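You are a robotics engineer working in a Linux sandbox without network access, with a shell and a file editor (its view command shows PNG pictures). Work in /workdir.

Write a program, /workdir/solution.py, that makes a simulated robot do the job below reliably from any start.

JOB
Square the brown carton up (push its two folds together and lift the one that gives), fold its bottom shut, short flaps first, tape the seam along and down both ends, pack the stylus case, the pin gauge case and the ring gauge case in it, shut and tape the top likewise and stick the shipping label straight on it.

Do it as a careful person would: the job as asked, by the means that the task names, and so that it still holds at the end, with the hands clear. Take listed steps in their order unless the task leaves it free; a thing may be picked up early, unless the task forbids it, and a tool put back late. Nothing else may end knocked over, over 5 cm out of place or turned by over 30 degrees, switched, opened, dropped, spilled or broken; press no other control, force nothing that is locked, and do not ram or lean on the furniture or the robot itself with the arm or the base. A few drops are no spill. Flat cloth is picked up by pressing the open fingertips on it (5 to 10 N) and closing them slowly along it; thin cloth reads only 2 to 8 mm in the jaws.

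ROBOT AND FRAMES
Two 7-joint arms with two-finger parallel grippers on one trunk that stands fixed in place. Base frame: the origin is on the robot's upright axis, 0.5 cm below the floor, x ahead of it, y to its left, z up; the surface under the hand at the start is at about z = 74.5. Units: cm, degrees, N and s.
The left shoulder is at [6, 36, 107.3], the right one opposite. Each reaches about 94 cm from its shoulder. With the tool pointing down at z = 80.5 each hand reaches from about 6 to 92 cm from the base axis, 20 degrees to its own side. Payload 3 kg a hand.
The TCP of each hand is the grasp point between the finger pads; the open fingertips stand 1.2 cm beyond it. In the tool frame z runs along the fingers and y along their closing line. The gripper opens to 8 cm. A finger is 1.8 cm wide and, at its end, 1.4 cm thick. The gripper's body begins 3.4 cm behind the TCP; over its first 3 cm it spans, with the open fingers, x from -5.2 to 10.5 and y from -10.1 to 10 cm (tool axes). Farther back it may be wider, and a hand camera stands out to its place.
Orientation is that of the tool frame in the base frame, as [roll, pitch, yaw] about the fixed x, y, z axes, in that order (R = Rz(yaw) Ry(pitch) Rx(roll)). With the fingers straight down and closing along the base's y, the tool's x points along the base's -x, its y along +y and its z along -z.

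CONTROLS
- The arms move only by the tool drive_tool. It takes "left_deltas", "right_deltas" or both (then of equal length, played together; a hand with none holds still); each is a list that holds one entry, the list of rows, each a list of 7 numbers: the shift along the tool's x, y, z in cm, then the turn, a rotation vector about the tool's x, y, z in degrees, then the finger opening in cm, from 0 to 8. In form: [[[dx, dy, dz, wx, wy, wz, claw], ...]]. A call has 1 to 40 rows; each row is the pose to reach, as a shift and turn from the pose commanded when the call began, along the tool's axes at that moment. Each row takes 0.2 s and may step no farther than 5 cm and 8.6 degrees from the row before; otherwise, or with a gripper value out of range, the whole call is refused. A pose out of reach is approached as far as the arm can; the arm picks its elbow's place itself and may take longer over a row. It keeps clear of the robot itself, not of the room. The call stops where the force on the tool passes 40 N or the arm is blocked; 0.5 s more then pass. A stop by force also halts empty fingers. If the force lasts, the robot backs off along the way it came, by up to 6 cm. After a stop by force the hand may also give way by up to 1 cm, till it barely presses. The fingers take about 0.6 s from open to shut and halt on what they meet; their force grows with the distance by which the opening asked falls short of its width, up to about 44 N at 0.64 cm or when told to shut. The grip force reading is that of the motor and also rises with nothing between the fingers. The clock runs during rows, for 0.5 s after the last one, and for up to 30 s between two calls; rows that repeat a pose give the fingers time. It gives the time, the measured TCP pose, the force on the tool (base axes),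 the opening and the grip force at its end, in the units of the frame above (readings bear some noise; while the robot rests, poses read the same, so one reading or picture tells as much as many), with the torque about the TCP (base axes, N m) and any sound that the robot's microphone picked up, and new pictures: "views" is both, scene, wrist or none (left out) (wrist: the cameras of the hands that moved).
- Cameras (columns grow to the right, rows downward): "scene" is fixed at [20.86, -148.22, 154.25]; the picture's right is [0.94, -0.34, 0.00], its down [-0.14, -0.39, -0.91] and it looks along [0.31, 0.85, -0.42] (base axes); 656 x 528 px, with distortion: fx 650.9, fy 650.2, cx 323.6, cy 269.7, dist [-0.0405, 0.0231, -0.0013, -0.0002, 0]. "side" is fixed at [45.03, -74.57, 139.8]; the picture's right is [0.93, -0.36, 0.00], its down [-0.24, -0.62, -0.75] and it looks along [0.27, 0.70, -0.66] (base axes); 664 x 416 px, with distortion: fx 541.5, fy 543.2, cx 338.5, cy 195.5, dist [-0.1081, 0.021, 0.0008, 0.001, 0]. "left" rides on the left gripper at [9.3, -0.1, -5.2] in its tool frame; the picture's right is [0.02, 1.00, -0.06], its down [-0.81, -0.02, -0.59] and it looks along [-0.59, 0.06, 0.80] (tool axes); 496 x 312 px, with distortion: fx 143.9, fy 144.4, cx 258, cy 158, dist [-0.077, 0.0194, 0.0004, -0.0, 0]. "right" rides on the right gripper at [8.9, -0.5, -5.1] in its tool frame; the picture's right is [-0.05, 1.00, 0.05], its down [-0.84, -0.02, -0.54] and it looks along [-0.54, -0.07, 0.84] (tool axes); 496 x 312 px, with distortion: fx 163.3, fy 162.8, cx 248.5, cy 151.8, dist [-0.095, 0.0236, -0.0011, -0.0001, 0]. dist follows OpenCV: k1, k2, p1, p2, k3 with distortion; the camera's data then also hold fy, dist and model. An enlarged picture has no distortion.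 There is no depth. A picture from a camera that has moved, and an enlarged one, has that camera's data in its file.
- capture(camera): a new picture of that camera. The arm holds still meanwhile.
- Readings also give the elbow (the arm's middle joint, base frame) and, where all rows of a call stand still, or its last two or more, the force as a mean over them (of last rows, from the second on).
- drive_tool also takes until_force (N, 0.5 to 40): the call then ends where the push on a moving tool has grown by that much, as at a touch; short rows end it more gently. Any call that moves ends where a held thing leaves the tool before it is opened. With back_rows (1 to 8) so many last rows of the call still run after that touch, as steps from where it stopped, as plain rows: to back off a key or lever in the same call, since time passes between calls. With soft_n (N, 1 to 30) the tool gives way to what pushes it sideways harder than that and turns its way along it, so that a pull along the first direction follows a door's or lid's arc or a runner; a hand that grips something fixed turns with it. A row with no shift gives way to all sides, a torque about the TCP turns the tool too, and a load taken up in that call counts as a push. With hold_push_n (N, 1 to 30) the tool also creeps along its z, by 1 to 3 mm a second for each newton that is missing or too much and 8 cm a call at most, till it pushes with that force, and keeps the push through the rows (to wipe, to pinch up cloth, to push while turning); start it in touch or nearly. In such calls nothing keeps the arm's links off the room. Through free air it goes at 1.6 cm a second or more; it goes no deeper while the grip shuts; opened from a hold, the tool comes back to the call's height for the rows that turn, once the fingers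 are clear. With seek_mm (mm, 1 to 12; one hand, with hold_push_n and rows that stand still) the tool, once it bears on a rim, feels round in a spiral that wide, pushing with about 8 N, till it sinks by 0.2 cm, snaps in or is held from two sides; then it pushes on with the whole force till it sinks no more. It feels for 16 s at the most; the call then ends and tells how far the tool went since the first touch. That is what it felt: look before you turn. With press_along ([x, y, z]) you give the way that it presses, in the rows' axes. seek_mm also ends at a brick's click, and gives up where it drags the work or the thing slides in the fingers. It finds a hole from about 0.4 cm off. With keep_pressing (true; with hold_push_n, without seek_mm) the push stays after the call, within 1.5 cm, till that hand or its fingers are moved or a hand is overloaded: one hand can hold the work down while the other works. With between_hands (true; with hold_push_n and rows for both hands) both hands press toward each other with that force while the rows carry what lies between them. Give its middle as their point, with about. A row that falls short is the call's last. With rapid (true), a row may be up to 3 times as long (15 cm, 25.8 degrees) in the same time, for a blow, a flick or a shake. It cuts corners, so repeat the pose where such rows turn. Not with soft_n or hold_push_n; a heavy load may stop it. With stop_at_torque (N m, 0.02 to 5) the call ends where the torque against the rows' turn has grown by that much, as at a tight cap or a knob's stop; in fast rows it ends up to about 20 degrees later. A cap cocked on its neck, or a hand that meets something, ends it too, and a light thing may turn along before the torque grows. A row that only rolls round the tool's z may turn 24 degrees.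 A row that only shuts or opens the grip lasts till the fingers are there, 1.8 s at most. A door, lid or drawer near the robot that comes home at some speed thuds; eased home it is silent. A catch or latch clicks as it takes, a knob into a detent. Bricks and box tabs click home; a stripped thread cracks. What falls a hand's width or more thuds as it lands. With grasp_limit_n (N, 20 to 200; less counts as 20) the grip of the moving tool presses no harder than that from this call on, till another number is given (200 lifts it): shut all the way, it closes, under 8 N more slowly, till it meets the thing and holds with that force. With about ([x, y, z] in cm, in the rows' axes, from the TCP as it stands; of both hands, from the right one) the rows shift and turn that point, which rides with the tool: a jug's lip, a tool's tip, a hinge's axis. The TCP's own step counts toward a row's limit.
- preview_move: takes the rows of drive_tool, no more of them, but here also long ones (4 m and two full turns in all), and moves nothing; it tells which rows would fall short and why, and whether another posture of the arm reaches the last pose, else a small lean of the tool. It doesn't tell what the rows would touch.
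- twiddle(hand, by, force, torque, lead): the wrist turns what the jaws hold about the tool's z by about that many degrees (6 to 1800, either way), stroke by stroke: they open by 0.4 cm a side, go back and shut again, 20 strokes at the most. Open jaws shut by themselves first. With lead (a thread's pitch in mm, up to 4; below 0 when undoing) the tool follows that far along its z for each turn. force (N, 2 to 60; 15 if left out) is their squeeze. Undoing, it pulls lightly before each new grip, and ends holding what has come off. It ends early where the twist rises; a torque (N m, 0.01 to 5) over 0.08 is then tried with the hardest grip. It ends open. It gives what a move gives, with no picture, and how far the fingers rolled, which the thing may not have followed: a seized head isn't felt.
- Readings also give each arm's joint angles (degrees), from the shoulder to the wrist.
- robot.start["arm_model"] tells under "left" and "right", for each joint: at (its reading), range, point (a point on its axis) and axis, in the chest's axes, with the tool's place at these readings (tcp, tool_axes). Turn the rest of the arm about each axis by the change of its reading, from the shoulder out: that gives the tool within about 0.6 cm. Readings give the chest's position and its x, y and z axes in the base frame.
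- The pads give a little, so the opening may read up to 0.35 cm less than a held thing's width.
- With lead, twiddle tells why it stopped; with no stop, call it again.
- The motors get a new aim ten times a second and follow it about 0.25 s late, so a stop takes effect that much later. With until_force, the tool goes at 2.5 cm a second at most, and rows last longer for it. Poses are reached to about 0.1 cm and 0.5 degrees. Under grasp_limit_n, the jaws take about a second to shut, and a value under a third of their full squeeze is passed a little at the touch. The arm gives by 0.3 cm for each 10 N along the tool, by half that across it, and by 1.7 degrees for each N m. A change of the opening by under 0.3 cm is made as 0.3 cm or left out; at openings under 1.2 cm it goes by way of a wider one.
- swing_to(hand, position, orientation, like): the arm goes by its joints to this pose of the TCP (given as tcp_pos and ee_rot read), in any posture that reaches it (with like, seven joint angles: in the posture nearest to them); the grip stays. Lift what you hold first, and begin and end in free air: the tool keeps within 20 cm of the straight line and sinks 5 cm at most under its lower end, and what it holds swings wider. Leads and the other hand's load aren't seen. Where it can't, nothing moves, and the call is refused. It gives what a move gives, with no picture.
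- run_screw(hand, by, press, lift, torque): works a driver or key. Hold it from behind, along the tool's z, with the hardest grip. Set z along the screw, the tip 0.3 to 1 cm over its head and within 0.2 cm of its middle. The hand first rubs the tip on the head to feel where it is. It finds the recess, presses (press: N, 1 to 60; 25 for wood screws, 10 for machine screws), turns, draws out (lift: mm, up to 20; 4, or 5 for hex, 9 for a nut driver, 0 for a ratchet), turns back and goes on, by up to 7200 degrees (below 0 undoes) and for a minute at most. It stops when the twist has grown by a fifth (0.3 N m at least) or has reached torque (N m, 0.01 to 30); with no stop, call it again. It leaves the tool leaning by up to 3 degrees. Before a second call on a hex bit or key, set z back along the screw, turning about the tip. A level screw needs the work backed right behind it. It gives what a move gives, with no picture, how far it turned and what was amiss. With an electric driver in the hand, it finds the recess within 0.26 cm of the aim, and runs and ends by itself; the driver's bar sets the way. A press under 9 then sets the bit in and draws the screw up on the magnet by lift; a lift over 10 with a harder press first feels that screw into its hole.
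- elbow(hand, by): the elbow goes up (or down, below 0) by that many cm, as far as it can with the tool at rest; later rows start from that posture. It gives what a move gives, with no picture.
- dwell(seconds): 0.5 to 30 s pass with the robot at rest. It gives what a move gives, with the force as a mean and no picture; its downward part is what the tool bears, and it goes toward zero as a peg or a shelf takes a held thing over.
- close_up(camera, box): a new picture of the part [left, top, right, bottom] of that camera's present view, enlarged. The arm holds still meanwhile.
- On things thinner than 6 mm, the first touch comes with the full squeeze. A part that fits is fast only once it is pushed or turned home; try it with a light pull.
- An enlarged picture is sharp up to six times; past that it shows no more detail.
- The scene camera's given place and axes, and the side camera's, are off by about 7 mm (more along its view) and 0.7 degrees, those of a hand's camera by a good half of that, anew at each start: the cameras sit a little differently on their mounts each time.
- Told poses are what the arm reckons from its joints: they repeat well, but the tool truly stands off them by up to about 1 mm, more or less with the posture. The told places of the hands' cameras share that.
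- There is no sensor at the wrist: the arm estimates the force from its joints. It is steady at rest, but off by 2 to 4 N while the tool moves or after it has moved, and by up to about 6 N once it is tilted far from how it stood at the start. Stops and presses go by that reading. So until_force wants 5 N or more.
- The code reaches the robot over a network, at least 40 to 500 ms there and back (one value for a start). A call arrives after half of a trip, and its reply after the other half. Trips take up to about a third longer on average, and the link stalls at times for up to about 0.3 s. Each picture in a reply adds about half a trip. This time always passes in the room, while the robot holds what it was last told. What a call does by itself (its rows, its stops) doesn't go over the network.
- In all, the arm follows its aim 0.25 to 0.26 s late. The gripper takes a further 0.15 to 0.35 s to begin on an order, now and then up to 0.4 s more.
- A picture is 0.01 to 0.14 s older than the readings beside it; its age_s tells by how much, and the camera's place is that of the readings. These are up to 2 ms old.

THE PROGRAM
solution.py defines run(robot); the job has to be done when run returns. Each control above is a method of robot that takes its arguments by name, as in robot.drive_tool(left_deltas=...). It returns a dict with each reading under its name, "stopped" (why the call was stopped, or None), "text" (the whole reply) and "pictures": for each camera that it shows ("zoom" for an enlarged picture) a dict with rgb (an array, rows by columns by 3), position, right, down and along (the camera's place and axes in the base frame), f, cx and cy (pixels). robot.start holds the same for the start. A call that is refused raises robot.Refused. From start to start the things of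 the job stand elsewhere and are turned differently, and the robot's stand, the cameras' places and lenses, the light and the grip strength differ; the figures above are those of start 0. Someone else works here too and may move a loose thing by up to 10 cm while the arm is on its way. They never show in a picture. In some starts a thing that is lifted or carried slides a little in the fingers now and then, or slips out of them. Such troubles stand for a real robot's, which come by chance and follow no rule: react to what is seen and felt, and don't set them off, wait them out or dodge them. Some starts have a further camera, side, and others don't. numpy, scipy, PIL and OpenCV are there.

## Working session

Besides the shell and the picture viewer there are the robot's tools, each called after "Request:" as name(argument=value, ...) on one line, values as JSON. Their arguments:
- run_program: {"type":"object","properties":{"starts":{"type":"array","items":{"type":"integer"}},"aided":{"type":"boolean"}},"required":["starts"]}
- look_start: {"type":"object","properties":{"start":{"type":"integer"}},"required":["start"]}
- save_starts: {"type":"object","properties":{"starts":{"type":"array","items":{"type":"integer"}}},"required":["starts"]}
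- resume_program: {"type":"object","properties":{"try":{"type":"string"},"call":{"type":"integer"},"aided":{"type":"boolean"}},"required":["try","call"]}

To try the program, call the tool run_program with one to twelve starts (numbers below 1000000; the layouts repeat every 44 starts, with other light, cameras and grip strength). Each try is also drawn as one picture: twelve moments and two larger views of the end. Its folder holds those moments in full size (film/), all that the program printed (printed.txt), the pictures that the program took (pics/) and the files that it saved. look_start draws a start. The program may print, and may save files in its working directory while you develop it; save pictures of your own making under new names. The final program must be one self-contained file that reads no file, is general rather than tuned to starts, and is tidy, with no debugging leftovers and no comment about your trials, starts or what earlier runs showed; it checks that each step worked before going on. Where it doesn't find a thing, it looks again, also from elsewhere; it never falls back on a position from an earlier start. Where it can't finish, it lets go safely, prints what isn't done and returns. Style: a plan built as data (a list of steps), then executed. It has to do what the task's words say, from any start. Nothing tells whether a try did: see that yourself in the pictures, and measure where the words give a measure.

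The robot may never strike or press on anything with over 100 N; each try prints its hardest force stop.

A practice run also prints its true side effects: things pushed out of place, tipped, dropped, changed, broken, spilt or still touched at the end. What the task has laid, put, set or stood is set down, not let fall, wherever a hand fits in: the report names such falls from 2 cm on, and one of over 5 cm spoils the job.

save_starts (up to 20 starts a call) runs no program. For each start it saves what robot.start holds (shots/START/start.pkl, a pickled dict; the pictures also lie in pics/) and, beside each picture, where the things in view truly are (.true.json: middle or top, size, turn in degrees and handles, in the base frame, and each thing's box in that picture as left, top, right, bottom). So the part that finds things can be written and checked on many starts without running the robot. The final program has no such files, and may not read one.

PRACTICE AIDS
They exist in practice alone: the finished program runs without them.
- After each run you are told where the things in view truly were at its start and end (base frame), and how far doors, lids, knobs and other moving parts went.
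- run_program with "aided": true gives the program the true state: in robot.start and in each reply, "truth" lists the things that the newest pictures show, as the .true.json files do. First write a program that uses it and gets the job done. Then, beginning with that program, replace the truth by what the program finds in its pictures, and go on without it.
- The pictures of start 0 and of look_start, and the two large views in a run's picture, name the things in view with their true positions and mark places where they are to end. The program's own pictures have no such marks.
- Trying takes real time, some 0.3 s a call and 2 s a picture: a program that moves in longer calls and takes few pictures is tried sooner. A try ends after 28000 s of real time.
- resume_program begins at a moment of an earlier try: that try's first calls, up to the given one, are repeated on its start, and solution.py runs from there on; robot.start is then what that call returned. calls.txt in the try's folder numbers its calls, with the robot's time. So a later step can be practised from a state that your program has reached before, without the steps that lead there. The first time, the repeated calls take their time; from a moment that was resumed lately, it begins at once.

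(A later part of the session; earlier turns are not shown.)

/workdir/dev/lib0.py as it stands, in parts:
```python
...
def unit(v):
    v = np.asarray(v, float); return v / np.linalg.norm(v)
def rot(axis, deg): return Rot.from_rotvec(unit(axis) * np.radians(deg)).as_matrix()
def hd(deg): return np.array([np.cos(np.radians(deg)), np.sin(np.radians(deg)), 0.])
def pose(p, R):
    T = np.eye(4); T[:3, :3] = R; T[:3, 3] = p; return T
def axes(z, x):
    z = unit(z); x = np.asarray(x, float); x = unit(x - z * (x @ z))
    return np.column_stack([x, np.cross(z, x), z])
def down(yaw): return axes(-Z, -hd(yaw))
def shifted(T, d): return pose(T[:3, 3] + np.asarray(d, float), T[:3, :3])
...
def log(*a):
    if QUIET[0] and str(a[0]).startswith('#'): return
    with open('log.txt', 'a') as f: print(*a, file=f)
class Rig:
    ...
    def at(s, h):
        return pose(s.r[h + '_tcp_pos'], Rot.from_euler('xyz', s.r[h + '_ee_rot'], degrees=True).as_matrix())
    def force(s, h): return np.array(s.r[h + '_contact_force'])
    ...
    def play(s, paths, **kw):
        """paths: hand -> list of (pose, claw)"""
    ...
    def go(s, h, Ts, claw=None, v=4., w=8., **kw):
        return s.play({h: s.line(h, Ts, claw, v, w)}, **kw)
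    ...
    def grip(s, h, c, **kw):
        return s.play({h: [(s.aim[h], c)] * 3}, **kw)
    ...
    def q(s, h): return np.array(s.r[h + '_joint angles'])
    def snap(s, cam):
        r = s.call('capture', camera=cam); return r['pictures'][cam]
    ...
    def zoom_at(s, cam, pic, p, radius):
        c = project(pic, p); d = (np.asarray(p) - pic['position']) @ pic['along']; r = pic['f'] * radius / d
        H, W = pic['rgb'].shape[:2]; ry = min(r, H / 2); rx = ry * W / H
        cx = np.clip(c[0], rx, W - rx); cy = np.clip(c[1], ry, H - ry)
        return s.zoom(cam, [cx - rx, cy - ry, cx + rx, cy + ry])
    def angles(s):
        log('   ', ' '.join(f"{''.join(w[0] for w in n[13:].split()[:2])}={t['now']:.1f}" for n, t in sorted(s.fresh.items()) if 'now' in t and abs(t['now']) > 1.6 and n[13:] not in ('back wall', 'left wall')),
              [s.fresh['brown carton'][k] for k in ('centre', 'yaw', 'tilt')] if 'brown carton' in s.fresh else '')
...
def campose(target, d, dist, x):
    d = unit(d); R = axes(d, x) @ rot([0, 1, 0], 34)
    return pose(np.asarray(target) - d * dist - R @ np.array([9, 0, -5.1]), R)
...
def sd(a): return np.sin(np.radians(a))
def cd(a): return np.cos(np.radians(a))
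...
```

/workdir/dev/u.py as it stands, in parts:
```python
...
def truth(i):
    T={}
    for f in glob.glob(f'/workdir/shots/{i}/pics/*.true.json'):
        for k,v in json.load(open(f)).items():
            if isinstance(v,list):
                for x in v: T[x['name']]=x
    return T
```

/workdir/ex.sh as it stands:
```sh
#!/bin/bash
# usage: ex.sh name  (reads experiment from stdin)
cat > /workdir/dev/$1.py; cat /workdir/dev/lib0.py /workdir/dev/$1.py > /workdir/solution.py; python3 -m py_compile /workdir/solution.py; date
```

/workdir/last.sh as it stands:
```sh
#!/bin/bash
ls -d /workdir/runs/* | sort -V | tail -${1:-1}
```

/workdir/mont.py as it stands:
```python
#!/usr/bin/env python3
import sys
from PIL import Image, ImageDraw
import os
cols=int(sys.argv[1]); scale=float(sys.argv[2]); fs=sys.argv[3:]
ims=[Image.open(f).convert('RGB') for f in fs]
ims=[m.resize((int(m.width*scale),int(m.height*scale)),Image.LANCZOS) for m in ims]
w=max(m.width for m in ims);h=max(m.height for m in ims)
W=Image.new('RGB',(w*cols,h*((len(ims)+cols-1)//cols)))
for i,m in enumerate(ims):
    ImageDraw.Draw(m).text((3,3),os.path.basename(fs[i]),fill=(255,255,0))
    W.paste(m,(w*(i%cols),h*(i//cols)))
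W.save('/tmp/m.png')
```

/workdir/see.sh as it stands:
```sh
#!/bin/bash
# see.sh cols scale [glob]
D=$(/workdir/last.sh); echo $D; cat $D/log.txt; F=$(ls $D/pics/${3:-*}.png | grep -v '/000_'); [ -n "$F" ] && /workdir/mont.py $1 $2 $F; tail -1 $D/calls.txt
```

View /tmp/m.png

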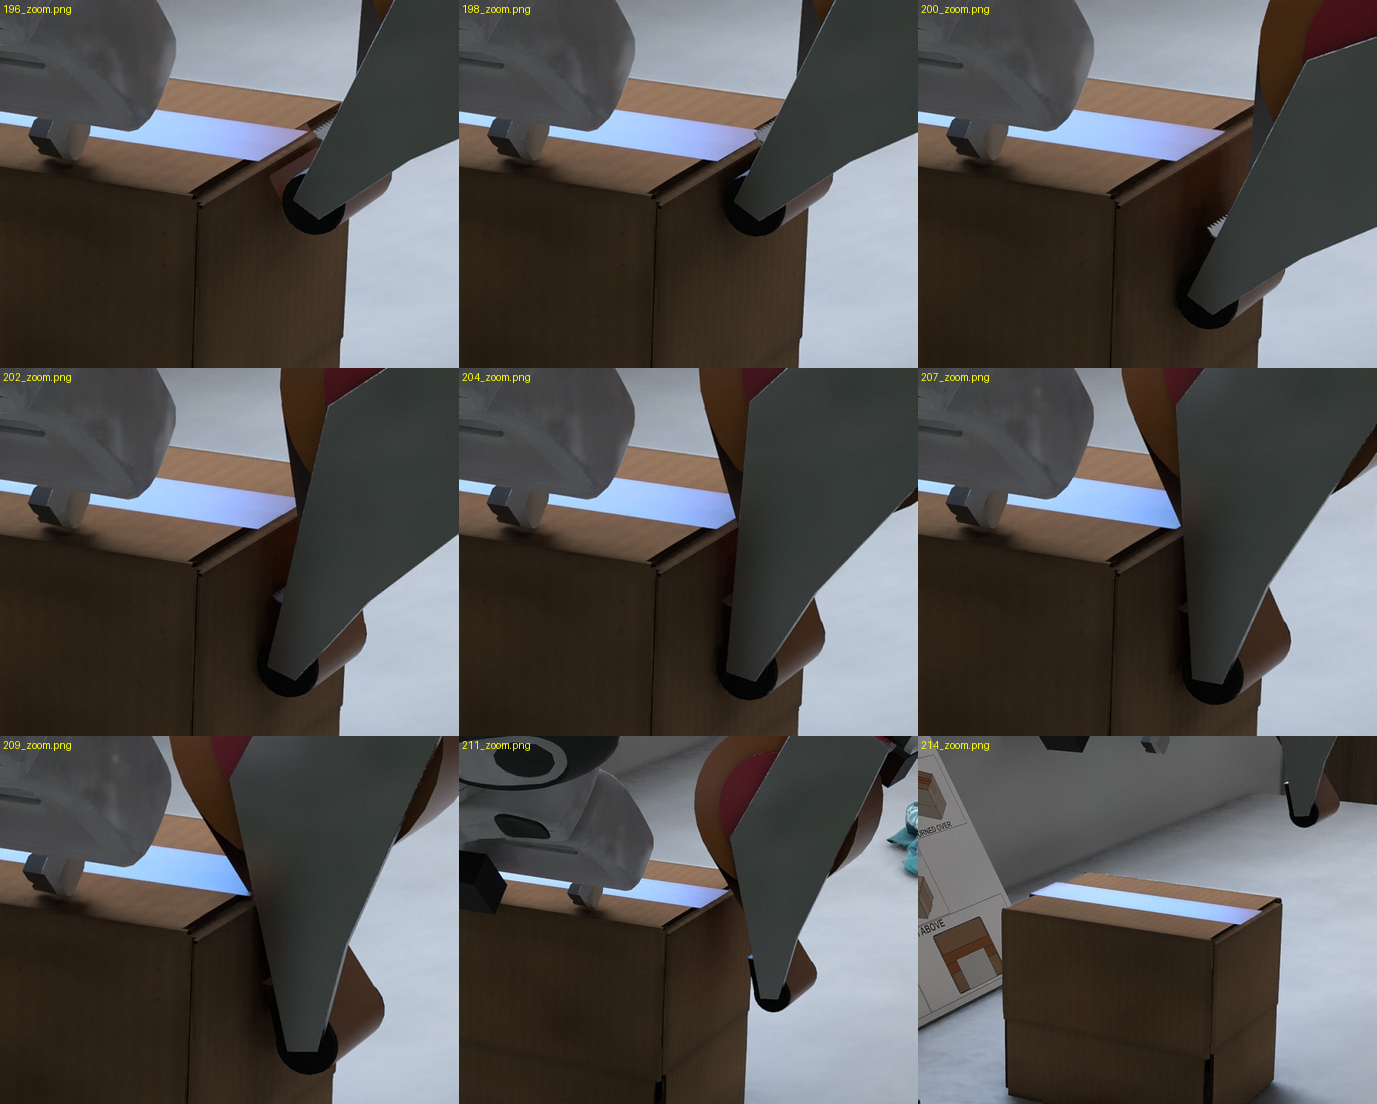

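```bash
cd /workdir && ./ex.sh t5 <<'E'
def run(robot):
    g = Rig(robot)
    assert g.r['right_finger_gap'] > 1
    O = np.array([62.4, -15.8, 92.4])
    GT = pose([5, 0, -.3], axes(-Z, -X))
    G = g.at('right') @ np.linalg.inv(GT); p = (G @ [22, -2.5, 0, 1])[:3]
    g.go('left', campose(p, -Y, 22, Z)); pic = g.snap('left'); g.zoom_at('left', pic, p, 6); log(repr(G))
    G0 = pose([73.7, -58.1, 77.75], rot(Z, 34.8)); T = G0 @ GT
    g.go('right', [shifted(g.aim['right'], [15, -30, -5]), shifted(T, [-6, 0, 15]), shifted(T, 2 * Z)], v=2.5, w=5); g.go('right', T, v=.5); g.grip('right', 5); g.go('right', shifted(T, [-10, 0, 25]))
    g.go('left', campose(O + [-10, 0, -3], [1, -1, -.7], 18, Z)); pic = g.snap('left'); g.zoom_at('left', pic, O + [-10, 0, -3], 6)
    g.go('left', [shifted(g.aim['left'], [0, 15, 10]), pose([50, 25, 110], down(0))])
    g.go('right', [pose([70, -30, 105], down(90)), pose([72, -16, 100], down(175))]); pic = g.snap('right'); g.zoom_at('right', pic, O + [10, 0, -3], 6)
    g.go('right', [pose([70, -30, 105], down(90)), pose([60, -45, 110], down(0))])
E
```

```text
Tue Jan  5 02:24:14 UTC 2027
```

Request:
resume_program(try="039_start2", call=168, aided=true)

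```text
start 2: the program crashed; ended at 287 s after 0 calls; force stops 0; side effects: none; picture: runs/040_start2/film.png
truly, at the start (base frame, cm): brown carton middle [64.6, -13.0, 75.0], turned -87.0 degrees; stylus case middle [64.8, 15.0, 76.2], turned -15.0 degrees; brown carton inside top [60.2, -13.2, 82.4], turned -87.0 degrees; pin gauge case middle [62.2, 3.1, 76.4], turned -134.0 degrees; ring gauge case middle [76.2, 5.6, 76.5], turned -95.0 degrees; shipping label middle [86.7, 12.5, 82.4], turned -100.0 degrees; brown carton back bottom flap middle [56.6, -27.9, 75.9], turned to 0.0 degrees (shut 90.0, open 0.0); brown carton right bottom flap middle [57.2, -30.5, 75.3], turned to -0.0 degrees (shut 90.0, open 0.0); brown carton back wall middle [65.3, -27.4, 75.9], turned to 178.0 degrees (shut 90.0, open 0.0); brown carton right wall middle [65.5, -30.1, 75.3], turned to 2.0 degrees (shut 90.0, open 0.0); brown carton front bottom flap middle [55.9, -13.5, 75.0], turned to 0.0 degrees (shut 90.0, open 0.0); brown carton left bottom flap middle [56.1, -10.8, 75.7], turned to 0.0 degrees (shut 90.0, open 0.0); brown carton back top flap middle [74.0, -27.0, 75.9], turned to 0.0 degrees (shut 90.0, open 0.0); brown carton right top flap middle [73.8, -29.6, 75.3], turned to -0.0 degrees (shut 90.0, open 0.0); brown carton left wall middle [64.5, -10.4, 75.7], turned to 2.0 degrees (shut 90.0, open 0.0); brown carton front top flap middle [73.3, -12.6, 75.0], turned to 0.0 degrees (shut 90.0, open 0.0)
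truly, at the end (base frame, cm): brown carton middle [67.6, -16.9, 87.2], turned 9.0 degrees; stylus case middle [64.8, 15.0, 76.2], turned -15.0 degrees; brown carton inside top [66.4, -9.6, 91.6], turned 9.0 degrees; pin gauge case middle [62.5, 4.5, 76.4], turned -136.0 degrees; ring gauge case middle [76.2, 5.6, 76.5], turned -95.0 degrees; shipping label middle [86.7, 12.5, 82.4], turned -100.0 degrees; brown carton front bottom flap middle [67.1, -14.1, 94.6], turned to 49.2 degrees (shut 90.0, open 0.0); brown carton back bottom flap middle [66.3, -5.1, 94.5], turned to 52.9 degrees (shut 90.0, open 0.0); brown carton left bottom flap middle [60.5, -10.7, 91.9], turned to 88.6 degrees (shut 90.0, open 0.0); brown carton right bottom flap middle [73.0, -8.4, 91.9], turned to 88.7 degrees (shut 90.0, open 0.0); brown carton left wall middle [56.8, -11.1, 87.2], turned to 87.3 degrees (shut 90.0, open 0.0); brown carton back wall middle [65.9, -2.2, 87.2], turned to 92.7 degrees (shut 90.0, open 0.0); brown carton right wall middle [76.6, -7.9, 87.2], turned to 87.3 degrees (shut 90.0, open 0.0); brown carton left top flap middle [56.8, -11.1, 78.9], turned to -0.0 degrees (shut 90.0, open 0.0); brown carton back top flap middle [65.9, -2.2, 78.5], turned to 0.7 degrees (shut 90.0, open 0.0); brown carton front top flap middle [67.6, -16.8, 78.5], turned to 1.1 degrees (shut 90.0, open 0.0)
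truly, parts that move: brown carton back bottom flap turns from 90 (shut) to 0 (open) degrees: 0 at the start, 0 to 90.3 on the way, 52.9 at the end; brown carton right bottom flap turns from 90 (shut) to 0 (open) degrees: -0 at the start, -0 to 90 on the way, 88.7 at the end; brown carton back wall turns from 90 (shut) to 0 (open) degrees: 178 at the start, 89.7 to 178 on the way, 92.7 at the end; brown carton right wall turns from 90 (shut) to 0 (open) degrees: 2 at the start, 2 to 90.3 on the way, 87.3 at the end; brown carton front bottom flap turns from 90 (shut) to 0 (open) degrees: 0 at the start, 0 to 90 on the way, 49.2 at the end; brown carton left bottom flap turns from 90 (shut) to 0 (open) degrees: 0 at the start, 0 to 90 on the way, 88.6 at the end; brown carton back top flap turns from 90 (shut) to 0 (open) degrees: 0 at the start, 0 to 3.1 on the way, 0.7 at the end; brown carton right top flap turns from 90 (shut) to 0 (open) degrees: -0 at the start, -0 to -0 on the way, -0 at the end
Traceback (most recent call last):
  File "solution.py", line 123, in run
    assert g.r['right_finger_gap'] > 1
           ^^^^^^^^^^^^^^^^^^^^^^^^^^^
AssertionError
```

```bash
cd /workdir && ./see.sh 3 1 '*' | tail -22
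```

```text
/workdir/runs/040_start2
168 287.2 s drive_toolcat: /workdir/runs/040_start2/log.txt: No such file or directory
ls: cannot access '/workdir/runs/040_start2/pics/*.png': No such file or directory
```

View /tmp/m.png

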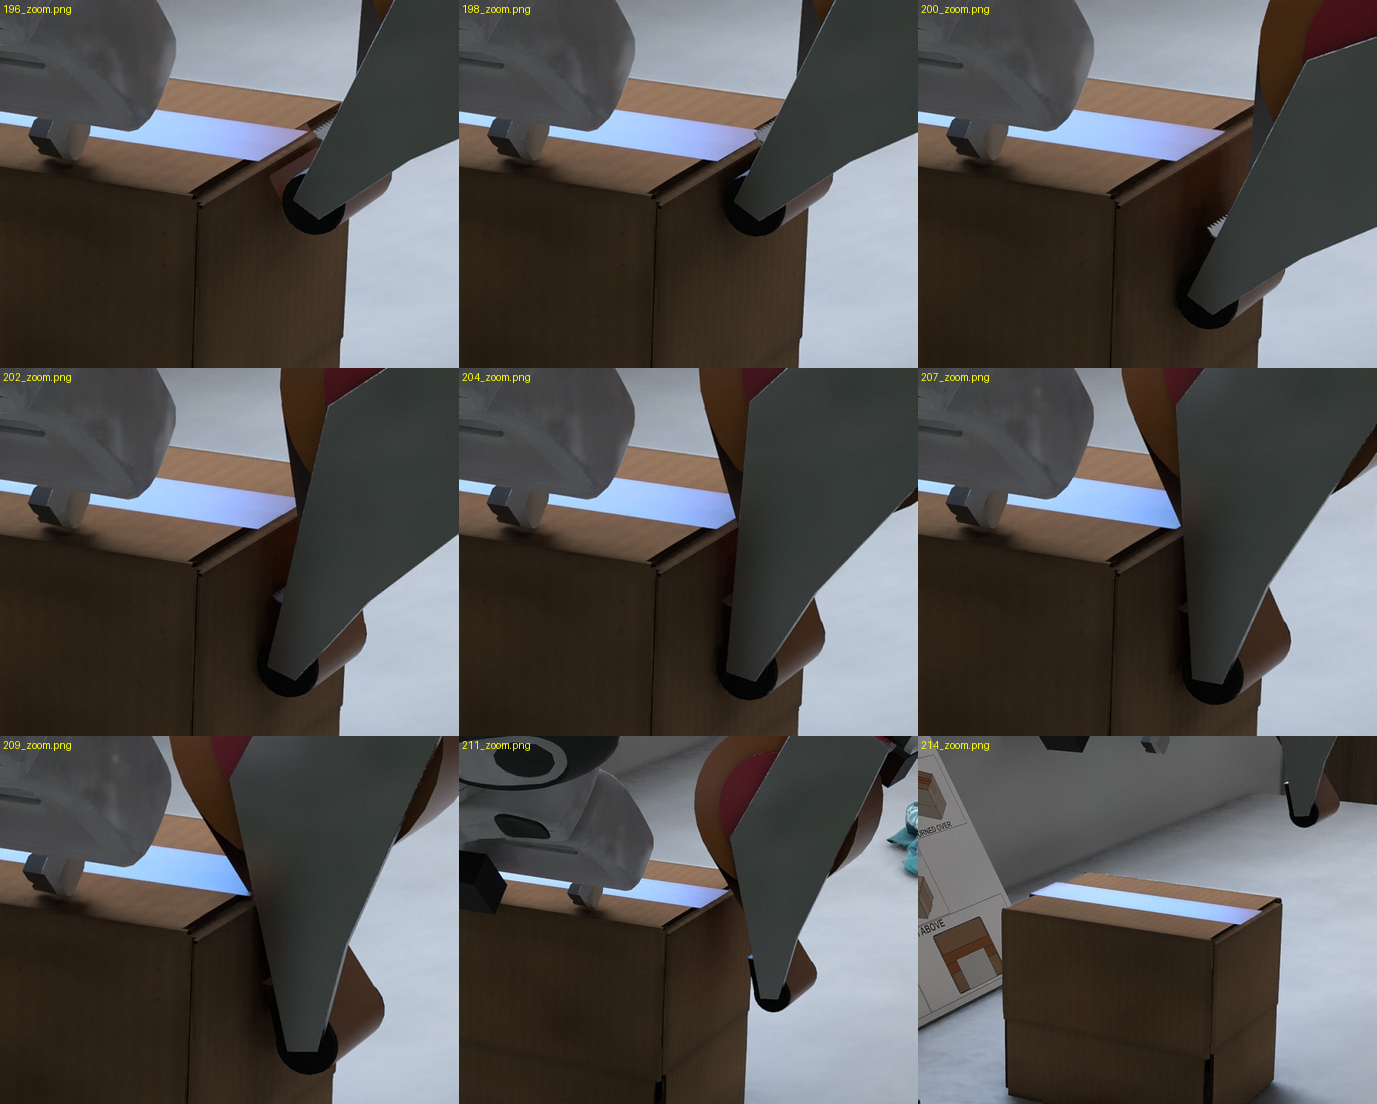

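```bash
cd /workdir && cat > see.sh <<'E'
#!/bin/bash
# see.sh cols scale [glob]
D=$(/workdir/last.sh); echo $D; cat $D/log.txt; F=$(ls $D/pics/${3:-*}.png 2>/dev/null | grep -v '/000_')
python3 -c "from PIL import Image; Image.new('RGB',(8,8)).save('/tmp/m.png')"
[ -n "$F" ] && /workdir/mont.py $1 $2 $F; tail -1 $D/calls.txt
E
tail -22 runs/026_start2/log.txt | cut -c1-170; ./ex.sh s5 <<'E'
def run(robot):
    g = Rig(robot)
    pic = g.snap('scene')
    def see(): g.zoom_at('scene', pic, [54, -16, 94], 15); g.angles()
    O = np.array([55.35, -15.8, 92.2]); W = 14.8
    H = pose(O + 2.5 * Y + .5 * Z, axes(-Z, Y))
    g.go('left', [shifted(H, 12*Z) @ pose([10,0,0], np.eye(3)), shifted(H, 12*Z), shifted(H, 4.7*Z)], claw=8)
    g.play({'left': [(shifted(H, z*Z), c) for z, c in ((3.9,8),(3.2,8),(2.4,7.8),(1.6,7.6),(.8,7.4),(0,7.4))]}); g.angles()
    for z in (-1, -2, -2.5, -3, -3.5, -4):
        g.go('left', shifted(H, z * Z), claw=8, v=.5); g.angles()
        if g.force('left')[2] > 22: break
    see()
    g.go('left', shifted(H, 12*Z), v=2); see()
E
```

```text
#17 t=120.7 l:[54.16 -7.18 94.13] e=0.81,0.6 F=[-3.  13.8  7.9] g=6.0 r:[ 54.1  -24.84  94.13] e=0.82,0.7 F=[  0.8 -11.3   7.7] g=6.03 
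    bb=-1.3 bw=93.4 fb=-1.7 ft=0.3 lb=68.8 lt=-0.0 lw=86.6 rb=66.2 rt=-0.0 rw=86.6 [[47.9, -15.9, 87.2], -87.0, 90]
#18 t=122.1 l:[53.98 -8.27 93.56] e=0.37,0.3 F=[-1.9  1.8  7.2] g=6.0 r:[ 54.   -23.7   93.52] e=0.33,0.4 F=[1.1 1.5 8.4] g=6.03 
    bb=-1.5 bw=92.7 fb=-1.5 ft=0.2 lb=85.7 lt=-0.0 lw=87.3 rb=85.7 rt=-0.0 rw=87.3 [[47.9, -15.7, 87.2], -87.0, 90]
    bb=-1.5 bw=92.7 fb=-1.5 ft=0.2 lb=85.8 lt=-0.0 lw=87.3 rb=85.7 rt=-0.0 rw=87.3 [[47.9, -15.7, 87.2], -87.0, 90]
#20 t=123.6 l:[53.94 -8.46 92.96] e=0.28,0.2 F=[-1.2  0.4  5.5] g=6.0 r:[ 54.01 -23.47  92.96] e=0.26,0.5 F=[2.3 3.  5. ] g=6.03 
    bb=-1.5 bw=92.7 fb=-1.5 ft=0.4 lb=95.7 lt=-0.0 lw=87.3 rb=96.8 rt=-0.0 rw=87.3 [[47.9, -15.7, 87.2], -87.0, 90]
#21 t=124.8 l:[53.87 -8.57 92.4 ] e=0.28,0.3 F=[-1.4 -0.3  5.2] g=6.0 r:[ 53.97 -23.4   92.33] e=0.18,0.5 F=[2.  3.9 5.2] g=6.03 
    bb=-1.3 bw=92.8 fb=-1.5 ft=0.9 lb=104.3 lt=-0.0 lw=87.2 rb=107.7 rt=-0.0 rw=87.2 [[47.8, -15.7, 87.2], -87.0, 90]
#22 t=125.9 l:[53.91 -8.56 91.85] e=0.28,0.1 F=[-1.9 -0.4  6.9] g=6.0 r:[ 54.04 -23.35  92.04] e=0.47,0.3 F=[ 2.   6.3 12.8] g=6.03 
    bb=-1.3 bw=92.8 fb=-1.5 ft=0.7 lb=112.0 lt=-0.0 lw=87.2 rb=112.7 rt=-0.0 rw=87.2 [[47.8, -15.7, 87.2], -87.0, 90]
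    bb=-1.3 bw=92.8 fb=-1.5 ft=0.7 lb=112.0 lt=-0.0 lw=87.2 rb=112.8 rt=-0.0 rw=87.2 [[47.8, -15.7, 87.2], -87.0, 90]
#24 t=127.9 l:[53.98 -8.43 92.74] e=0.12,0.2 F=[-2.2  0.5  2.8] g=6.0 r:[ 53.95 -23.49  92.79] e=0.11,0.4 F=[2.  3.1 3. ] g=6.03 
    bb=-1.3 bw=92.7 fb=-1.5 ft=1.0 lb=99.4 lt=-0.0 lw=87.3 rb=100.1 rt=-0.0 rw=87.3 [[47.8, -15.7, 87.2], -87.0, 90]
#25 t=129.0 l:[53.97 -8.21 93.22] e=0.15,0.2 F=[-1.9  0.1  3.5] g=6.0 r:[ 53.98 -23.64  93.27] e=0.08,0.4 F=[2.3 2.5 1.9] g=6.03 
    bb=-1.3 bw=92.7 fb=-1.5 ft=1.0 lb=91.7 lt=-0.0 lw=87.3 rb=91.6 rt=-0.0 rw=87.3 [[47.8, -15.7, 87.2], -87.0, 90]
#26 t=130.4 l:[53.94 -7.74 93.78] e=0.17,0.2 F=[-0.8  0.6  2.6] g=6.0 r:[ 53.94 -24.21  93.82] e=0.13,0.4 F=[1.6 2.6 1.6] g=6.03 
    bb=-1.3 bw=92.7 fb=-1.5 ft=1.0 lb=81.2 lt=-0.0 lw=87.3 rb=78.1 rt=-0.0 rw=87.3 [[47.8, -15.7, 87.2], -87.0, 90]
#27 t=131.8 l:[53.94 -7.15 94.26] e=0.16,0.3 F=[-0.7  0.3  1.6] g=6.0 r:[ 53.96 -24.81  94.23] e=0.11,0.4 F=[ 1.7  2.7 -0.1] g=6.03 
    bb=-1.3 bw=92.7 fb=-1.5 ft=1.0 lb=67.3 lt=-0.0 lw=87.3 rb=63.2 rt=-0.0 rw=87.3 [[47.8, -15.8, 87.2], -87.0, 90]
#28 t=133.9 l:[53.92 -2.13 97.24] e=0.18,0.4 F=[-1.1  1.8  0.7] g=6.0 r:[ 54.03 -29.72  97.16] e=0.07,0.4 F=[1.9 3.7 0.1] g=6.03 
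    bb=-1.3 bw=92.8 fb=-1.5 ft=1.0 lb=59.2 lt=-0.0 lw=87.2 rb=60.6 rt=-0.0 rw=87.2 [[47.8, -15.7, 87.2], -87.0, 90]
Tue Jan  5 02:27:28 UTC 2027
```

Request:
resume_program(try="027_start2", call=94, aided=true)

```text
start 2: the program crashed; ended at 158 s after 4 calls; force stops 1, the hardest at 52 N; side effects: none; picture: runs/041_start2/film.png
truly, at the start (base frame, cm): brown carton middle [64.6, -13.0, 75.0], turned -87.0 degrees; stylus case middle [64.8, 15.0, 76.2], turned -15.0 degrees; brown carton inside top [60.2, -13.2, 82.4], turned -87.0 degrees; pin gauge case middle [62.2, 3.1, 76.4], turned -134.0 degrees; ring gauge case middle [76.2, 5.6, 76.5], turned -95.0 degrees; shipping label middle [86.7, 12.5, 82.4], turned -100.0 degrees; brown carton back bottom flap middle [56.6, -27.9, 75.9], turned to 0.0 degrees (shut 90.0, open 0.0); brown carton right bottom flap middle [57.2, -30.5, 75.3], turned to -0.0 degrees (shut 90.0, open 0.0); brown carton back wall middle [65.3, -27.4, 75.9], turned to 178.0 degrees (shut 90.0, open 0.0); brown carton right wall middle [65.5, -30.1, 75.3], turned to 2.0 degrees (shut 90.0, open 0.0); brown carton front bottom flap middle [55.9, -13.5, 75.0], turned to 0.0 degrees (shut 90.0, open 0.0); brown carton left bottom flap middle [56.1, -10.8, 75.7], turned to 0.0 degrees (shut 90.0, open 0.0); brown carton back top flap middle [74.0, -27.0, 75.9], turned to 0.0 degrees (shut 90.0, open 0.0); brown carton right top flap middle [73.8, -29.6, 75.3], turned to -0.0 degrees (shut 90.0, open 0.0); brown carton left wall middle [64.5, -10.4, 75.7], turned to 2.0 degrees (shut 90.0, open 0.0); brown carton front top flap middle [73.3, -12.6, 75.0], turned to 0.0 degrees (shut 90.0, open 0.0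)
truly, at the end (base frame, cm): brown carton middle [55.1, -23.2, 87.2], turned 1.0 degrees; stylus case middle [64.8, 15.0, 76.2], turned -15.0 degrees; brown carton inside top [54.9, -15.9, 91.6], turned 1.0 degrees; pin gauge case middle [62.2, 3.1, 76.4], turned -134.0 degrees; ring gauge case middle [76.2, 5.6, 76.5], turned -95.0 degrees; shipping label middle [86.7, 12.5, 82.4], turned -100.0 degrees; brown carton front bottom flap middle [55.1, -23.2, 95.9], turned to -0.1 degrees (shut 90.0, open 0.0); brown carton back bottom flap middle [55.6, -8.4, 95.9], turned to -1.3 degrees (shut 90.0, open 0.0); brown carton right bottom flap middle [62.2, -15.6, 93.7], turned to 60.6 degrees (shut 90.0, open 0.0); brown carton left bottom flap middle [48.5, -16.1, 93.7], turned to 59.1 degrees (shut 90.0, open 0.0); brown carton back wall middle [55.6, -8.4, 87.2], turned to 93.1 degrees (shut 90.0, open 0.0); brown carton right wall middle [65.4, -15.7, 87.2], turned to 86.9 degrees (shut 90.0, open 0.0); brown carton left wall middle [45.3, -16.0, 87.2], turned to 86.9 degrees (shut 90.0, open 0.0); brown carton front top flap middle [55.1, -23.2, 78.5], turned to 1.0 degrees (shut 90.0, open 0.0); brown carton back top flap middle [55.6, -8.5, 78.5], turned to 0.9 degrees (shut 90.0, open 0.0); brown carton right top flap middle [65.4, -15.7, 78.9], turned to -0.0 degrees (shut 90.0, open 0.0)
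truly, parts that move: brown carton back bottom flap turns from 90 (shut) to 0 (open) degrees: 0 at the start, -1.3 to 0 on the way, -1.3 at the end; brown carton right bottom flap turns from 90 (shut) to 0 (open) degrees: -0 at the start, -0 to 60.6 on the way, 60.6 at the end; brown carton back wall turns from 90 (shut) to 0 (open) degrees: 178 at the start, 93.1 to 178 on the way, 93.1 at the end; brown carton right wall turns from 90 (shut) to 0 (open) degrees: 2 at the start, 2 to 86.9 on the way, 86.9 at the end; brown carton front bottom flap turns from 90 (shut) to 0 (open) degrees: 0 at the start, -0.1 to 0 on the way, -0.1 at the end; brown carton left bottom flap turns from 90 (shut) to 0 (open) degrees: 0 at the start, 0 to 59.1 on the way, 59.1 at the end; brown carton back top flap turns from 90 (shut) to 0 (open) degrees: 0 at the start, 0 to 0.9 on the way, 0.9 at the end; brown carton right top flap turns from 90 (shut) to 0 (open) degrees: -0 at the start, -0 to -0 on the way, -0 at the end
Traceback (most recent call last):
  File "solution.py", line 127, in run
    g.go('left', [shifted(H, 12*Z) @ pose([10,0,0], np.eye(3)), shifted(H, 12*Z), shifted(H, 4.7*Z)], claw=8)
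    ~~~~^^^^^^^^^^^^^^^^^^^^^^^^^^^^^^^^^^^^^^^^^^^^^^^^^^^^^^^^^^^^^^^^^^^^^^^^^^^^^^^^^^^^^^^^^^^^^^^^^^^^^
  File "solution.py", line 84, in go
    return s.play({h: s.line(h, Ts, claw, v, w)}, **kw)
           ~~~~~~^^^^^^^^^^^^^^^^^^^^^^^^^^^^^^^^^^^^^^
  File "solution.py", line 73, in play
    s.snap('scene'); raise RuntimeError(r['stopped'])
                     ^^^^^^^^^^^^^^^^^^^^^^^^^^^^^^^^
RuntimeError: stopped in row 6 (right hand): the force on the tool passed its limit at 52 N (the readings are from after the stop) (hand on the other arm); the commanded pose is now the measured one
```

```bash
cd /workdir && ./see.sh 3 .8 '*zoom' | tail -22
```

```text
/workdir/runs/041_start2
#2 t=153.7 l:[ 54.93  -1.24 105.3 ] e=0.07,0.2 F=[ 0.5  0.2 -0.8] g=8.0 
#3 t=157.6 l:[ 55.92 -10.35 104.81] e=8.00,2.8 F=[-0.1  0.7 -0.4] g=8.0 left hand out of reach, approached as far as the arm can: row 6 (row 6: the arm would meet the other arm; short by 0.9 cm and 0.0 degrees) | stopped in row 6 (r
98 157.9 s capture
```

View /tmp/m.png

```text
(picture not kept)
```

```bash
cd /workdir && sed "s/^    H = pose/    g.go('right', shifted(g.aim['right'], [0, -30, 5]))\n    H = pose/" dev/s5.py > /tmp/x.py; ./ex.sh s5 </tmp/x.py
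```

```text
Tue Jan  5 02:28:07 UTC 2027
```

Request:
resume_program(try="027_start2", call=94, aided=true)

```text
start 2: the program ran to its end; ended at 168 s after 12 calls; force stops 0; side effects: none; picture: runs/042_start2/film.png
truly, at the start (base frame, cm): brown carton middle [64.6, -13.0, 75.0], turned -87.0 degrees; stylus case middle [64.8, 15.0, 76.2], turned -15.0 degrees; brown carton inside top [60.2, -13.2, 82.4], turned -87.0 degrees; pin gauge case middle [62.2, 3.1, 76.4], turned -134.0 degrees; ring gauge case middle [76.2, 5.6, 76.5], turned -95.0 degrees; shipping label middle [86.7, 12.5, 82.4], turned -100.0 degrees; brown carton back bottom flap middle [56.6, -27.9, 75.9], turned to 0.0 degrees (shut 90.0, open 0.0); brown carton right bottom flap middle [57.2, -30.5, 75.3], turned to -0.0 degrees (shut 90.0, open 0.0); brown carton back wall middle [65.3, -27.4, 75.9], turned to 178.0 degrees (shut 90.0, open 0.0); brown carton right wall middle [65.5, -30.1, 75.3], turned to 2.0 degrees (shut 90.0, open 0.0); brown carton front bottom flap middle [55.9, -13.5, 75.0], turned to 0.0 degrees (shut 90.0, open 0.0); brown carton left bottom flap middle [56.1, -10.8, 75.7], turned to 0.0 degrees (shut 90.0, open 0.0); brown carton back top flap middle [74.0, -27.0, 75.9], turned to 0.0 degrees (shut 90.0, open 0.0); brown carton right top flap middle [73.8, -29.6, 75.3], turned to -0.0 degrees (shut 90.0, open 0.0); brown carton left wall middle [64.5, -10.4, 75.7], turned to 2.0 degrees (shut 90.0, open 0.0); brown carton front top flap middle [73.3, -12.6, 75.0], turned to 0.0 degrees (shut 90.0, open 0.0)
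truly, at the end (base frame, cm): brown carton middle [55.1, -23.3, 87.2], turned 1.0 degrees; stylus case middle [64.8, 15.0, 76.2], turned -15.0 degrees; pin gauge case middle [62.2, 3.1, 76.4], turned -134.0 degrees; ring gauge case middle [76.2, 5.6, 76.5], turned -95.0 degrees; shipping label middle [86.7, 12.5, 82.4], turned -100.0 degrees; brown carton back bottom flap middle [55.5, -8.5, 95.9], turned to -0.1 degrees (shut 90.0, open 0.0); brown carton right bottom flap middle [62.0, -15.6, 93.4], turned to 65.8 degrees (shut 90.0, open 0.0); brown carton front bottom flap middle [55.1, -23.3, 95.9], turned to -0.7 degrees (shut 90.0, open 0.0); brown carton left bottom flap middle [48.6, -16.1, 93.4], turned to 65.4 degrees (shut 90.0, open 0.0); brown carton back wall middle [55.5, -8.5, 87.2], turned to 92.7 degrees (shut 90.0, open 0.0); brown carton right wall middle [65.3, -15.7, 87.2], turned to 87.3 degrees (shut 90.0, open 0.0); brown carton left wall middle [45.3, -16.1, 87.2], turned to 87.3 degrees (shut 90.0, open 0.0); brown carton back top flap middle [55.5, -8.5, 78.5], turned to 0.9 degrees (shut 90.0, open 0.0); brown carton right top flap middle [65.3, -15.7, 78.9], turned to -0.0 degrees (shut 90.0, open 0.0); brown carton left top flap middle [45.3, -16.1, 78.9], turned to -0.0 degrees (shut 90.0, open 0.0); brown carton front top flap middle [55.1, -23.2, 78.5], turned to 1.0 degrees (shut 90.0, open 0.0)
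truly, parts that move: brown carton back bottom flap turns from 90 (shut) to 0 (open) degrees: 0 at the start, -1.3 to 0 on the way, -0.1 at the end; brown carton right bottom flap turns from 90 (shut) to 0 (open) degrees: -0 at the start, -0 to 115 on the way, 65.8 at the end; brown carton back wall turns from 90 (shut) to 0 (open) degrees: 178 at the start, 92.7 to 178 on the way, 92.7 at the end; brown carton right wall turns from 90 (shut) to 0 (open) degrees: 2 at the start, 2 to 87.3 on the way, 87.3 at the end; brown carton front bottom flap turns from 90 (shut) to 0 (open) degrees: 0 at the start, -0.7 to 0 on the way, -0.7 at the end; brown carton left bottom flap turns from 90 (shut) to 0 (open) degrees: 0 at the start, 0 to 114.9 on the way, 65.4 at the end; brown carton back top flap turns from 90 (shut) to 0 (open) degrees: 0 at the start, -0.1 to 0.9 on the way, 0.9 at the end; brown carton right top flap turns from 90 (shut) to 0 (open) degrees: -0 at the start, -0 to -0 on the way, -0 at the end
```

```bash
cd /workdir && ./see.sh 3 .8 '*zoom' | tail -22
```

```text
/workdir/runs/042_start2
#2 t=151.1 r:[ 55.02 -53.24 109.45] e=0.15,0.1 F=[-0.6  1.9  0.2] g=3.04 
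#3 t=156.0 l:[ 54.91  -1.3  105.33] e=0.03,0.2 F=[ 1.3 -0.1 -0.2] g=8.0 
#4 t=158.2 l:[ 55.31 -13.32  97.38] e=0.05,0.3 F=[0.7 0.8 0.1] g=8.0 
#5 t=160.1 l:[ 55.36 -13.3   92.84] e=0.14,0.3 F=[0.2 0.8 4.5] g=7.36 
    lb=94.1 rb=94.3 rw=87.3 [[55.1, -23.3, 87.2], 1.0, 90]
#6 t=161.3 l:[ 55.34 -13.35  91.98] e=0.28,0.3 F=[0.  0.6 6. ] g=8.0 
    lb=105.0 rb=105.2 rw=87.3 [[55.1, -23.4, 87.2], 1.0, 90]
#7 t=162.4 l:[ 55.39 -13.39  91.38] e=0.69,0.3 F=[ 0.4 -0.2 13.4] g=8.0 
    lb=111.6 rb=111.8 rw=87.3 [[55.1, -23.4, 87.2], 1.0, 90]
#8 t=163.4 l:[ 55.44 -13.41  91.22] e=1.03,0.6 F=[-0.8  0.  18.9] g=8.0 
    lb=113.4 rb=113.4 rw=87.3 [[55.1, -23.4, 87.2], 1.0, 90]
#9 t=164.4 l:[ 55.49 -13.45  91.12] e=1.43,1.1 F=[-2.7  0.9 23.8] g=7.98 
    ft=1.9 lb=114.9 rb=114.9 rw=87.3 [[55.1, -23.4, 87.2], 1.0, 90]
    ft=1.9 lb=114.9 rb=115.0 rw=87.3 [[55.1, -23.4, 87.2], 1.0, 90]
#11 t=167.2 l:[ 55.39 -13.22 104.72] e=0.09,0.1 F=[ 0.4  0.3 -1. ] g=7.98 
    lb=65.4 rb=65.8 rw=87.3 [[55.1, -23.3, 87.2], 1.0, 90]
106 167.4 s close_up
```

View /tmp/m.png

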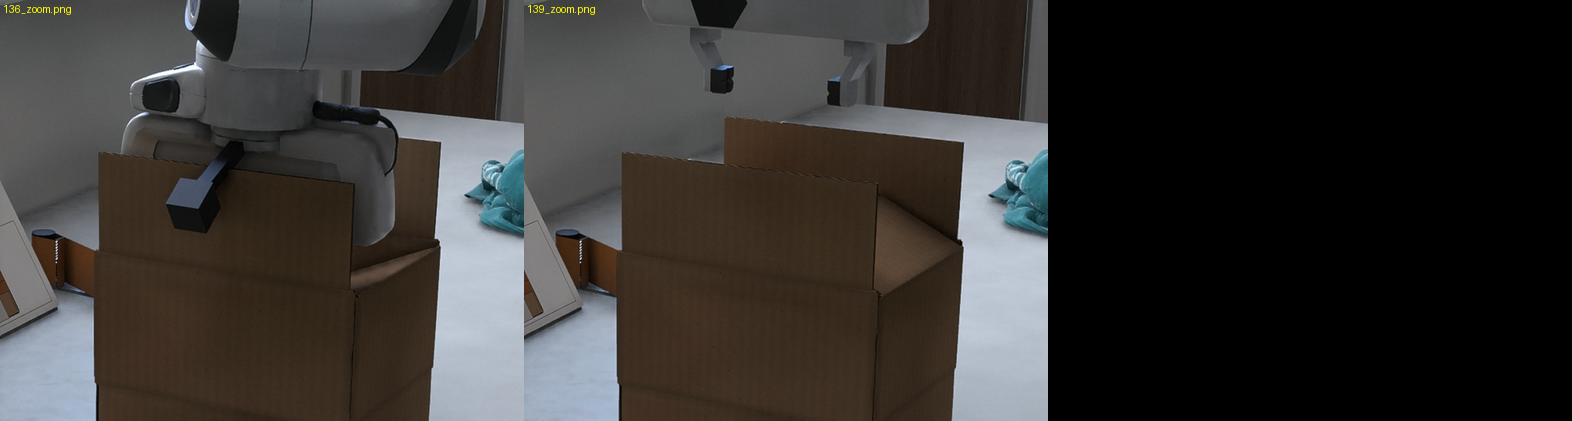

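```bash
cd /workdir && ./ex.sh l1 <<'E'
def run(robot):
    g = Rig(robot)
    for n in ('shipping label', 'label feeder'): log(g.truth.get(n))
    t = g.truth['shipping label']; c = np.array(t['centre']); 
    f = np.array(g.truth['label feeder']['centre']) - c; f[2] = 0; f = unit(f); s = np.cross(Z, f); log(f)
    g.go('right', pose([50, -45, 110], down(0)))
    g.go('left', campose(c, f * .7 - Z, 22, -f)); pic = g.snap('left'); g.zoom_at('left', pic, c, 7)
    g.go('left', campose(c - 3 * f, -s + .3 * f - .35 * Z, 20, Z)); pic = g.snap('left'); g.zoom_at('left', pic, c - 2 * f, 5)
E
```

```text
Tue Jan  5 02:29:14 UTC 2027
```

Request:
run_program(starts=[0], aided=true)

```text
start 0: the program crashed; ended at 9 s after 6 calls; force stops 0; side effects: none; picture: runs/043_start0/film.png
truly, at the start (base frame, cm): brown carton middle [69.4, -16.6, 74.6], turned -71.0 degrees; stylus case middle [83.3, -0.6, 75.8], turned 105.0 degrees; brown carton inside top [65.4, -18.0, 81.5], turned -71.0 degrees; pin gauge case middle [67.5, -1.1, 76.1], turned 20.0 degrees; ring gauge case middle [55.2, 7.1, 76.2], turned 108.0 degrees; shipping label middle [76.4, 17.5, 82.0], turned -68.0 degrees; brown carton back bottom flap middle [66.0, -32.0, 75.5], turned to 0.0 degrees (shut 90.0, open 0.0); brown carton front bottom flap middle [61.6, -19.3, 74.6], turned to 0.0 degrees (shut 90.0, open 0.0); brown carton right bottom flap middle [67.6, -35.2, 74.9], turned to -0.0 degrees (shut 90.0, open 0.0); brown carton left bottom flap middle [60.8, -15.8, 75.3], turned to 0.0 degrees (shut 90.0, open 0.0); brown carton back wall middle [73.8, -29.2, 75.5], turned to 178.0 degrees (shut 90.0, open 0.0); brown carton right wall middle [75.0, -32.7, 74.9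], turned to 2.0 degrees (shut 90.0, open 0.0); brown carton left wall middle [68.2, -13.2, 75.3], turned to 2.0 degrees (shut 90.0, open 0.0); brown carton back top flap middle [81.6, -26.5, 75.5], turned to 0.0 degrees (shut 90.0, open 0.0); yellow lead plug middle [59.7, 33.8, 75.2], turned 175.0 degrees; label feeder middle [78.8, 18.5, 78.2], turned -68.0 degrees
truly, at the end (base frame, cm): brown carton middle [69.4, -16.6, 74.6], turned -71.0 degrees; stylus case middle [83.3, -0.6, 75.8], turned 105.0 degrees; brown carton inside top [65.4, -18.0, 81.5], turned -71.0 degrees; pin gauge case middle [67.5, -1.1, 76.1], turned 20.0 degrees; ring gauge case middle [55.2, 7.1, 76.2], turned 108.0 degrees; shipping label middle [76.4, 17.5, 82.0], turned -68.0 degrees; yellow lead plug middle [59.7, 33.8, 75.2], turned 175.0 degrees; label feeder middle [78.8, 18.5, 78.2], turned -68.0 degrees; black lead plug middle [64.8, 47.8, 75.2], turned -168.0 degrees; green lead plug middle [53.8, 50.5, 75.2], turned -173.0 degrees; brown carton left top flap middle [75.6, -10.6, 75.3], turned to 0.0 degrees (shut 90.0, open 0.0); brown carton left wall middle [68.2, -13.2, 75.3], turned to 2.0 degrees (shut 90.0, open 0.0); brown carton back bottom flap middle [66.0, -32.0, 75.5], turned to 0.0 degrees (shut 90.0, open 0.0); brown carton right bottom flap middle [67.6, -35.2, 74.9], turned to -0.0 degrees (shut 90.0, open 0.0); brown carton front top flap middle [77.2, -13.8, 74.6], turned to 0.0 degrees (shut 90.0, open 0.0); brown carton left bottom flap middle [60.8, -15.8, 75.3], turned to 0.0 degrees (shut 90.0, open 0.0)
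truly, parts that move: brown carton back bottom flap turns from 90 (shut) to 0 (open) degrees: 0 at the start, 0 to 0 on the way, 0 at the end; brown carton front bottom flap turns from 90 (shut) to 0 (open) degrees: 0 at the start, 0 to 0 on the way, 0 at the end; brown carton right bottom flap turns from 90 (shut) to 0 (open) degrees: -0 at the start, -0 to -0 on the way, -0 at the end; brown carton left bottom flap turns from 90 (shut) to 0 (open) degrees: 0 at the start, 0 to 0 on the way, 0 at the end; brown carton back wall turns from 90 (shut) to 0 (open) degrees: 178 at the start, 178 to 178 on the way, 178 at the end; brown carton right wall turns from 90 (shut) to 0 (open) degrees: 2 at the start, 2 to 2 on the way, 2 at the end; brown carton left wall turns from 90 (shut) to 0 (open) degrees: 2 at the start, 2 to 2 on the way, 2 at the end; brown carton back top flap turns from 90 (shut) to 0 (open) degrees: 0 at the start, 0 to 0 on the way, 0 at the end
Traceback (most recent call last):
  File "solution.py", line 128, in run
    g.go('left', campose(c - 3 * f, -s + .3 * f - .35 * Z, 20, Z)); pic = g.snap('left'); g.zoom_at('left', pic, c - 2 * f, 5)
    ~~~~^^^^^^^^^^^^^^^^^^^^^^^^^^^^^^^^^^^^^^^^^^^^^^^^^^^^^^^^^^
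  File "solution.py", line 84, in go
    return s.play({h: s.line(h, Ts, claw, v, w)}, **kw)
           ~~~~~~^^^^^^^^^^^^^^^^^^^^^^^^^^^^^^^^^^^^^^
  File "solution.py", line 73, in play
    s.snap('scene'); raise RuntimeError(r['stopped'])
                     ^^^^^^^^^^^^^^^^^^^^^^^^^^^^^^^^
RuntimeError: stopped in row 18 (left hand): the arm was blocked (hand on something outside); the commanded pose is now the measured one
```

```bash
cd /workdir && ./see.sh 2 1.2 '*zoom' | tail -22
```

```text
/workdir/runs/043_start0
{'name': 'shipping label', 'centre': [76.4, 17.5, 82.0], 'size': [7.6, 11.4, 0.0], 'yaw': -68.0, 'tilt': 0, 'foot_top_z': [81.9, 82.1]}
{'name': 'label feeder', 'centre': [78.8, 18.5, 78.2], 'size': [12.0, 11.8, 7.5], 'yaw': -68.0, 'tilt': 0, 'foot_top_z': [74.5, 82.0]}
[0.92 0.38 0.  ]
#1 t=1.9 r:[ 49.92 -44.99 109.92] e=0.11,0.2 F=[0.8 1.5 0.6] g=7.99 
#2 t=3.9 l:[73.12 16.21 95.09] e=0.07,0.2 F=[ 0.2  0.4 -0.7] g=7.99 
#5 t=8.8 l:[66.97 24.67 82.5 ] e=1.76,11.7 F=[ 1.6 -0.7 -4.7] g=7.99 the left wrist leant on something, up to 41 N | stopped in row 18 (left hand): the arm was blocked (hand on something outside); the commanded pose is now the me
6 9.0 s capture
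```

View /tmp/m.png

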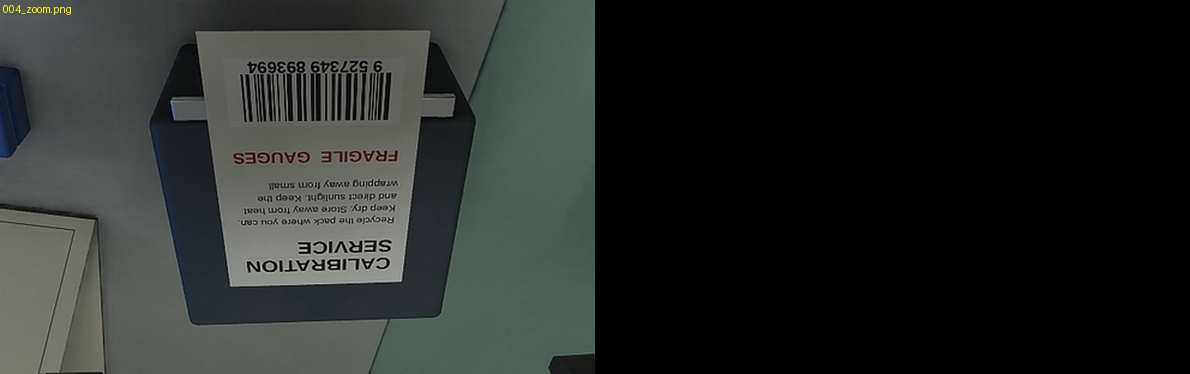

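```bash
cd /workdir && ./ex.sh l1 <<'E'
def run(robot):
    g = Rig(robot)
    c = np.array([76.4, 17.5, 82.0]); f = hd(22); s = np.cross(Z, f)
    R = axes(f * cd(35) - Z * sd(35), s)
    E = c - 5.7 * f
    T = pose(E + .4 * f, R)
    g.go('right', campose(c, s - .45 * Z, 36, -Z)); pic = g.snap('right')
    def see(p=c, r=9): g.zoom_at('right', pic, p, r); log(g.fresh.get('shipping label'))
    g.go('left', [shifted(T, -6 * f + 12 * Z), shifted(T, -4 * f)], claw=2.5); log(g.q('left'))
    g.go('left', T, v=1); see()
    for cl in (1.3, 0):
        g.grip('left', cl); see()
    for d in (-.2 * f + 1 * Z, -.6 * f + 3 * Z, -2.5 * f + 7.5 * Z):
        g.go('left', shifted(T, d), v=.6); see(c + d / 2)
E
```

```text
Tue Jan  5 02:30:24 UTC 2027
```

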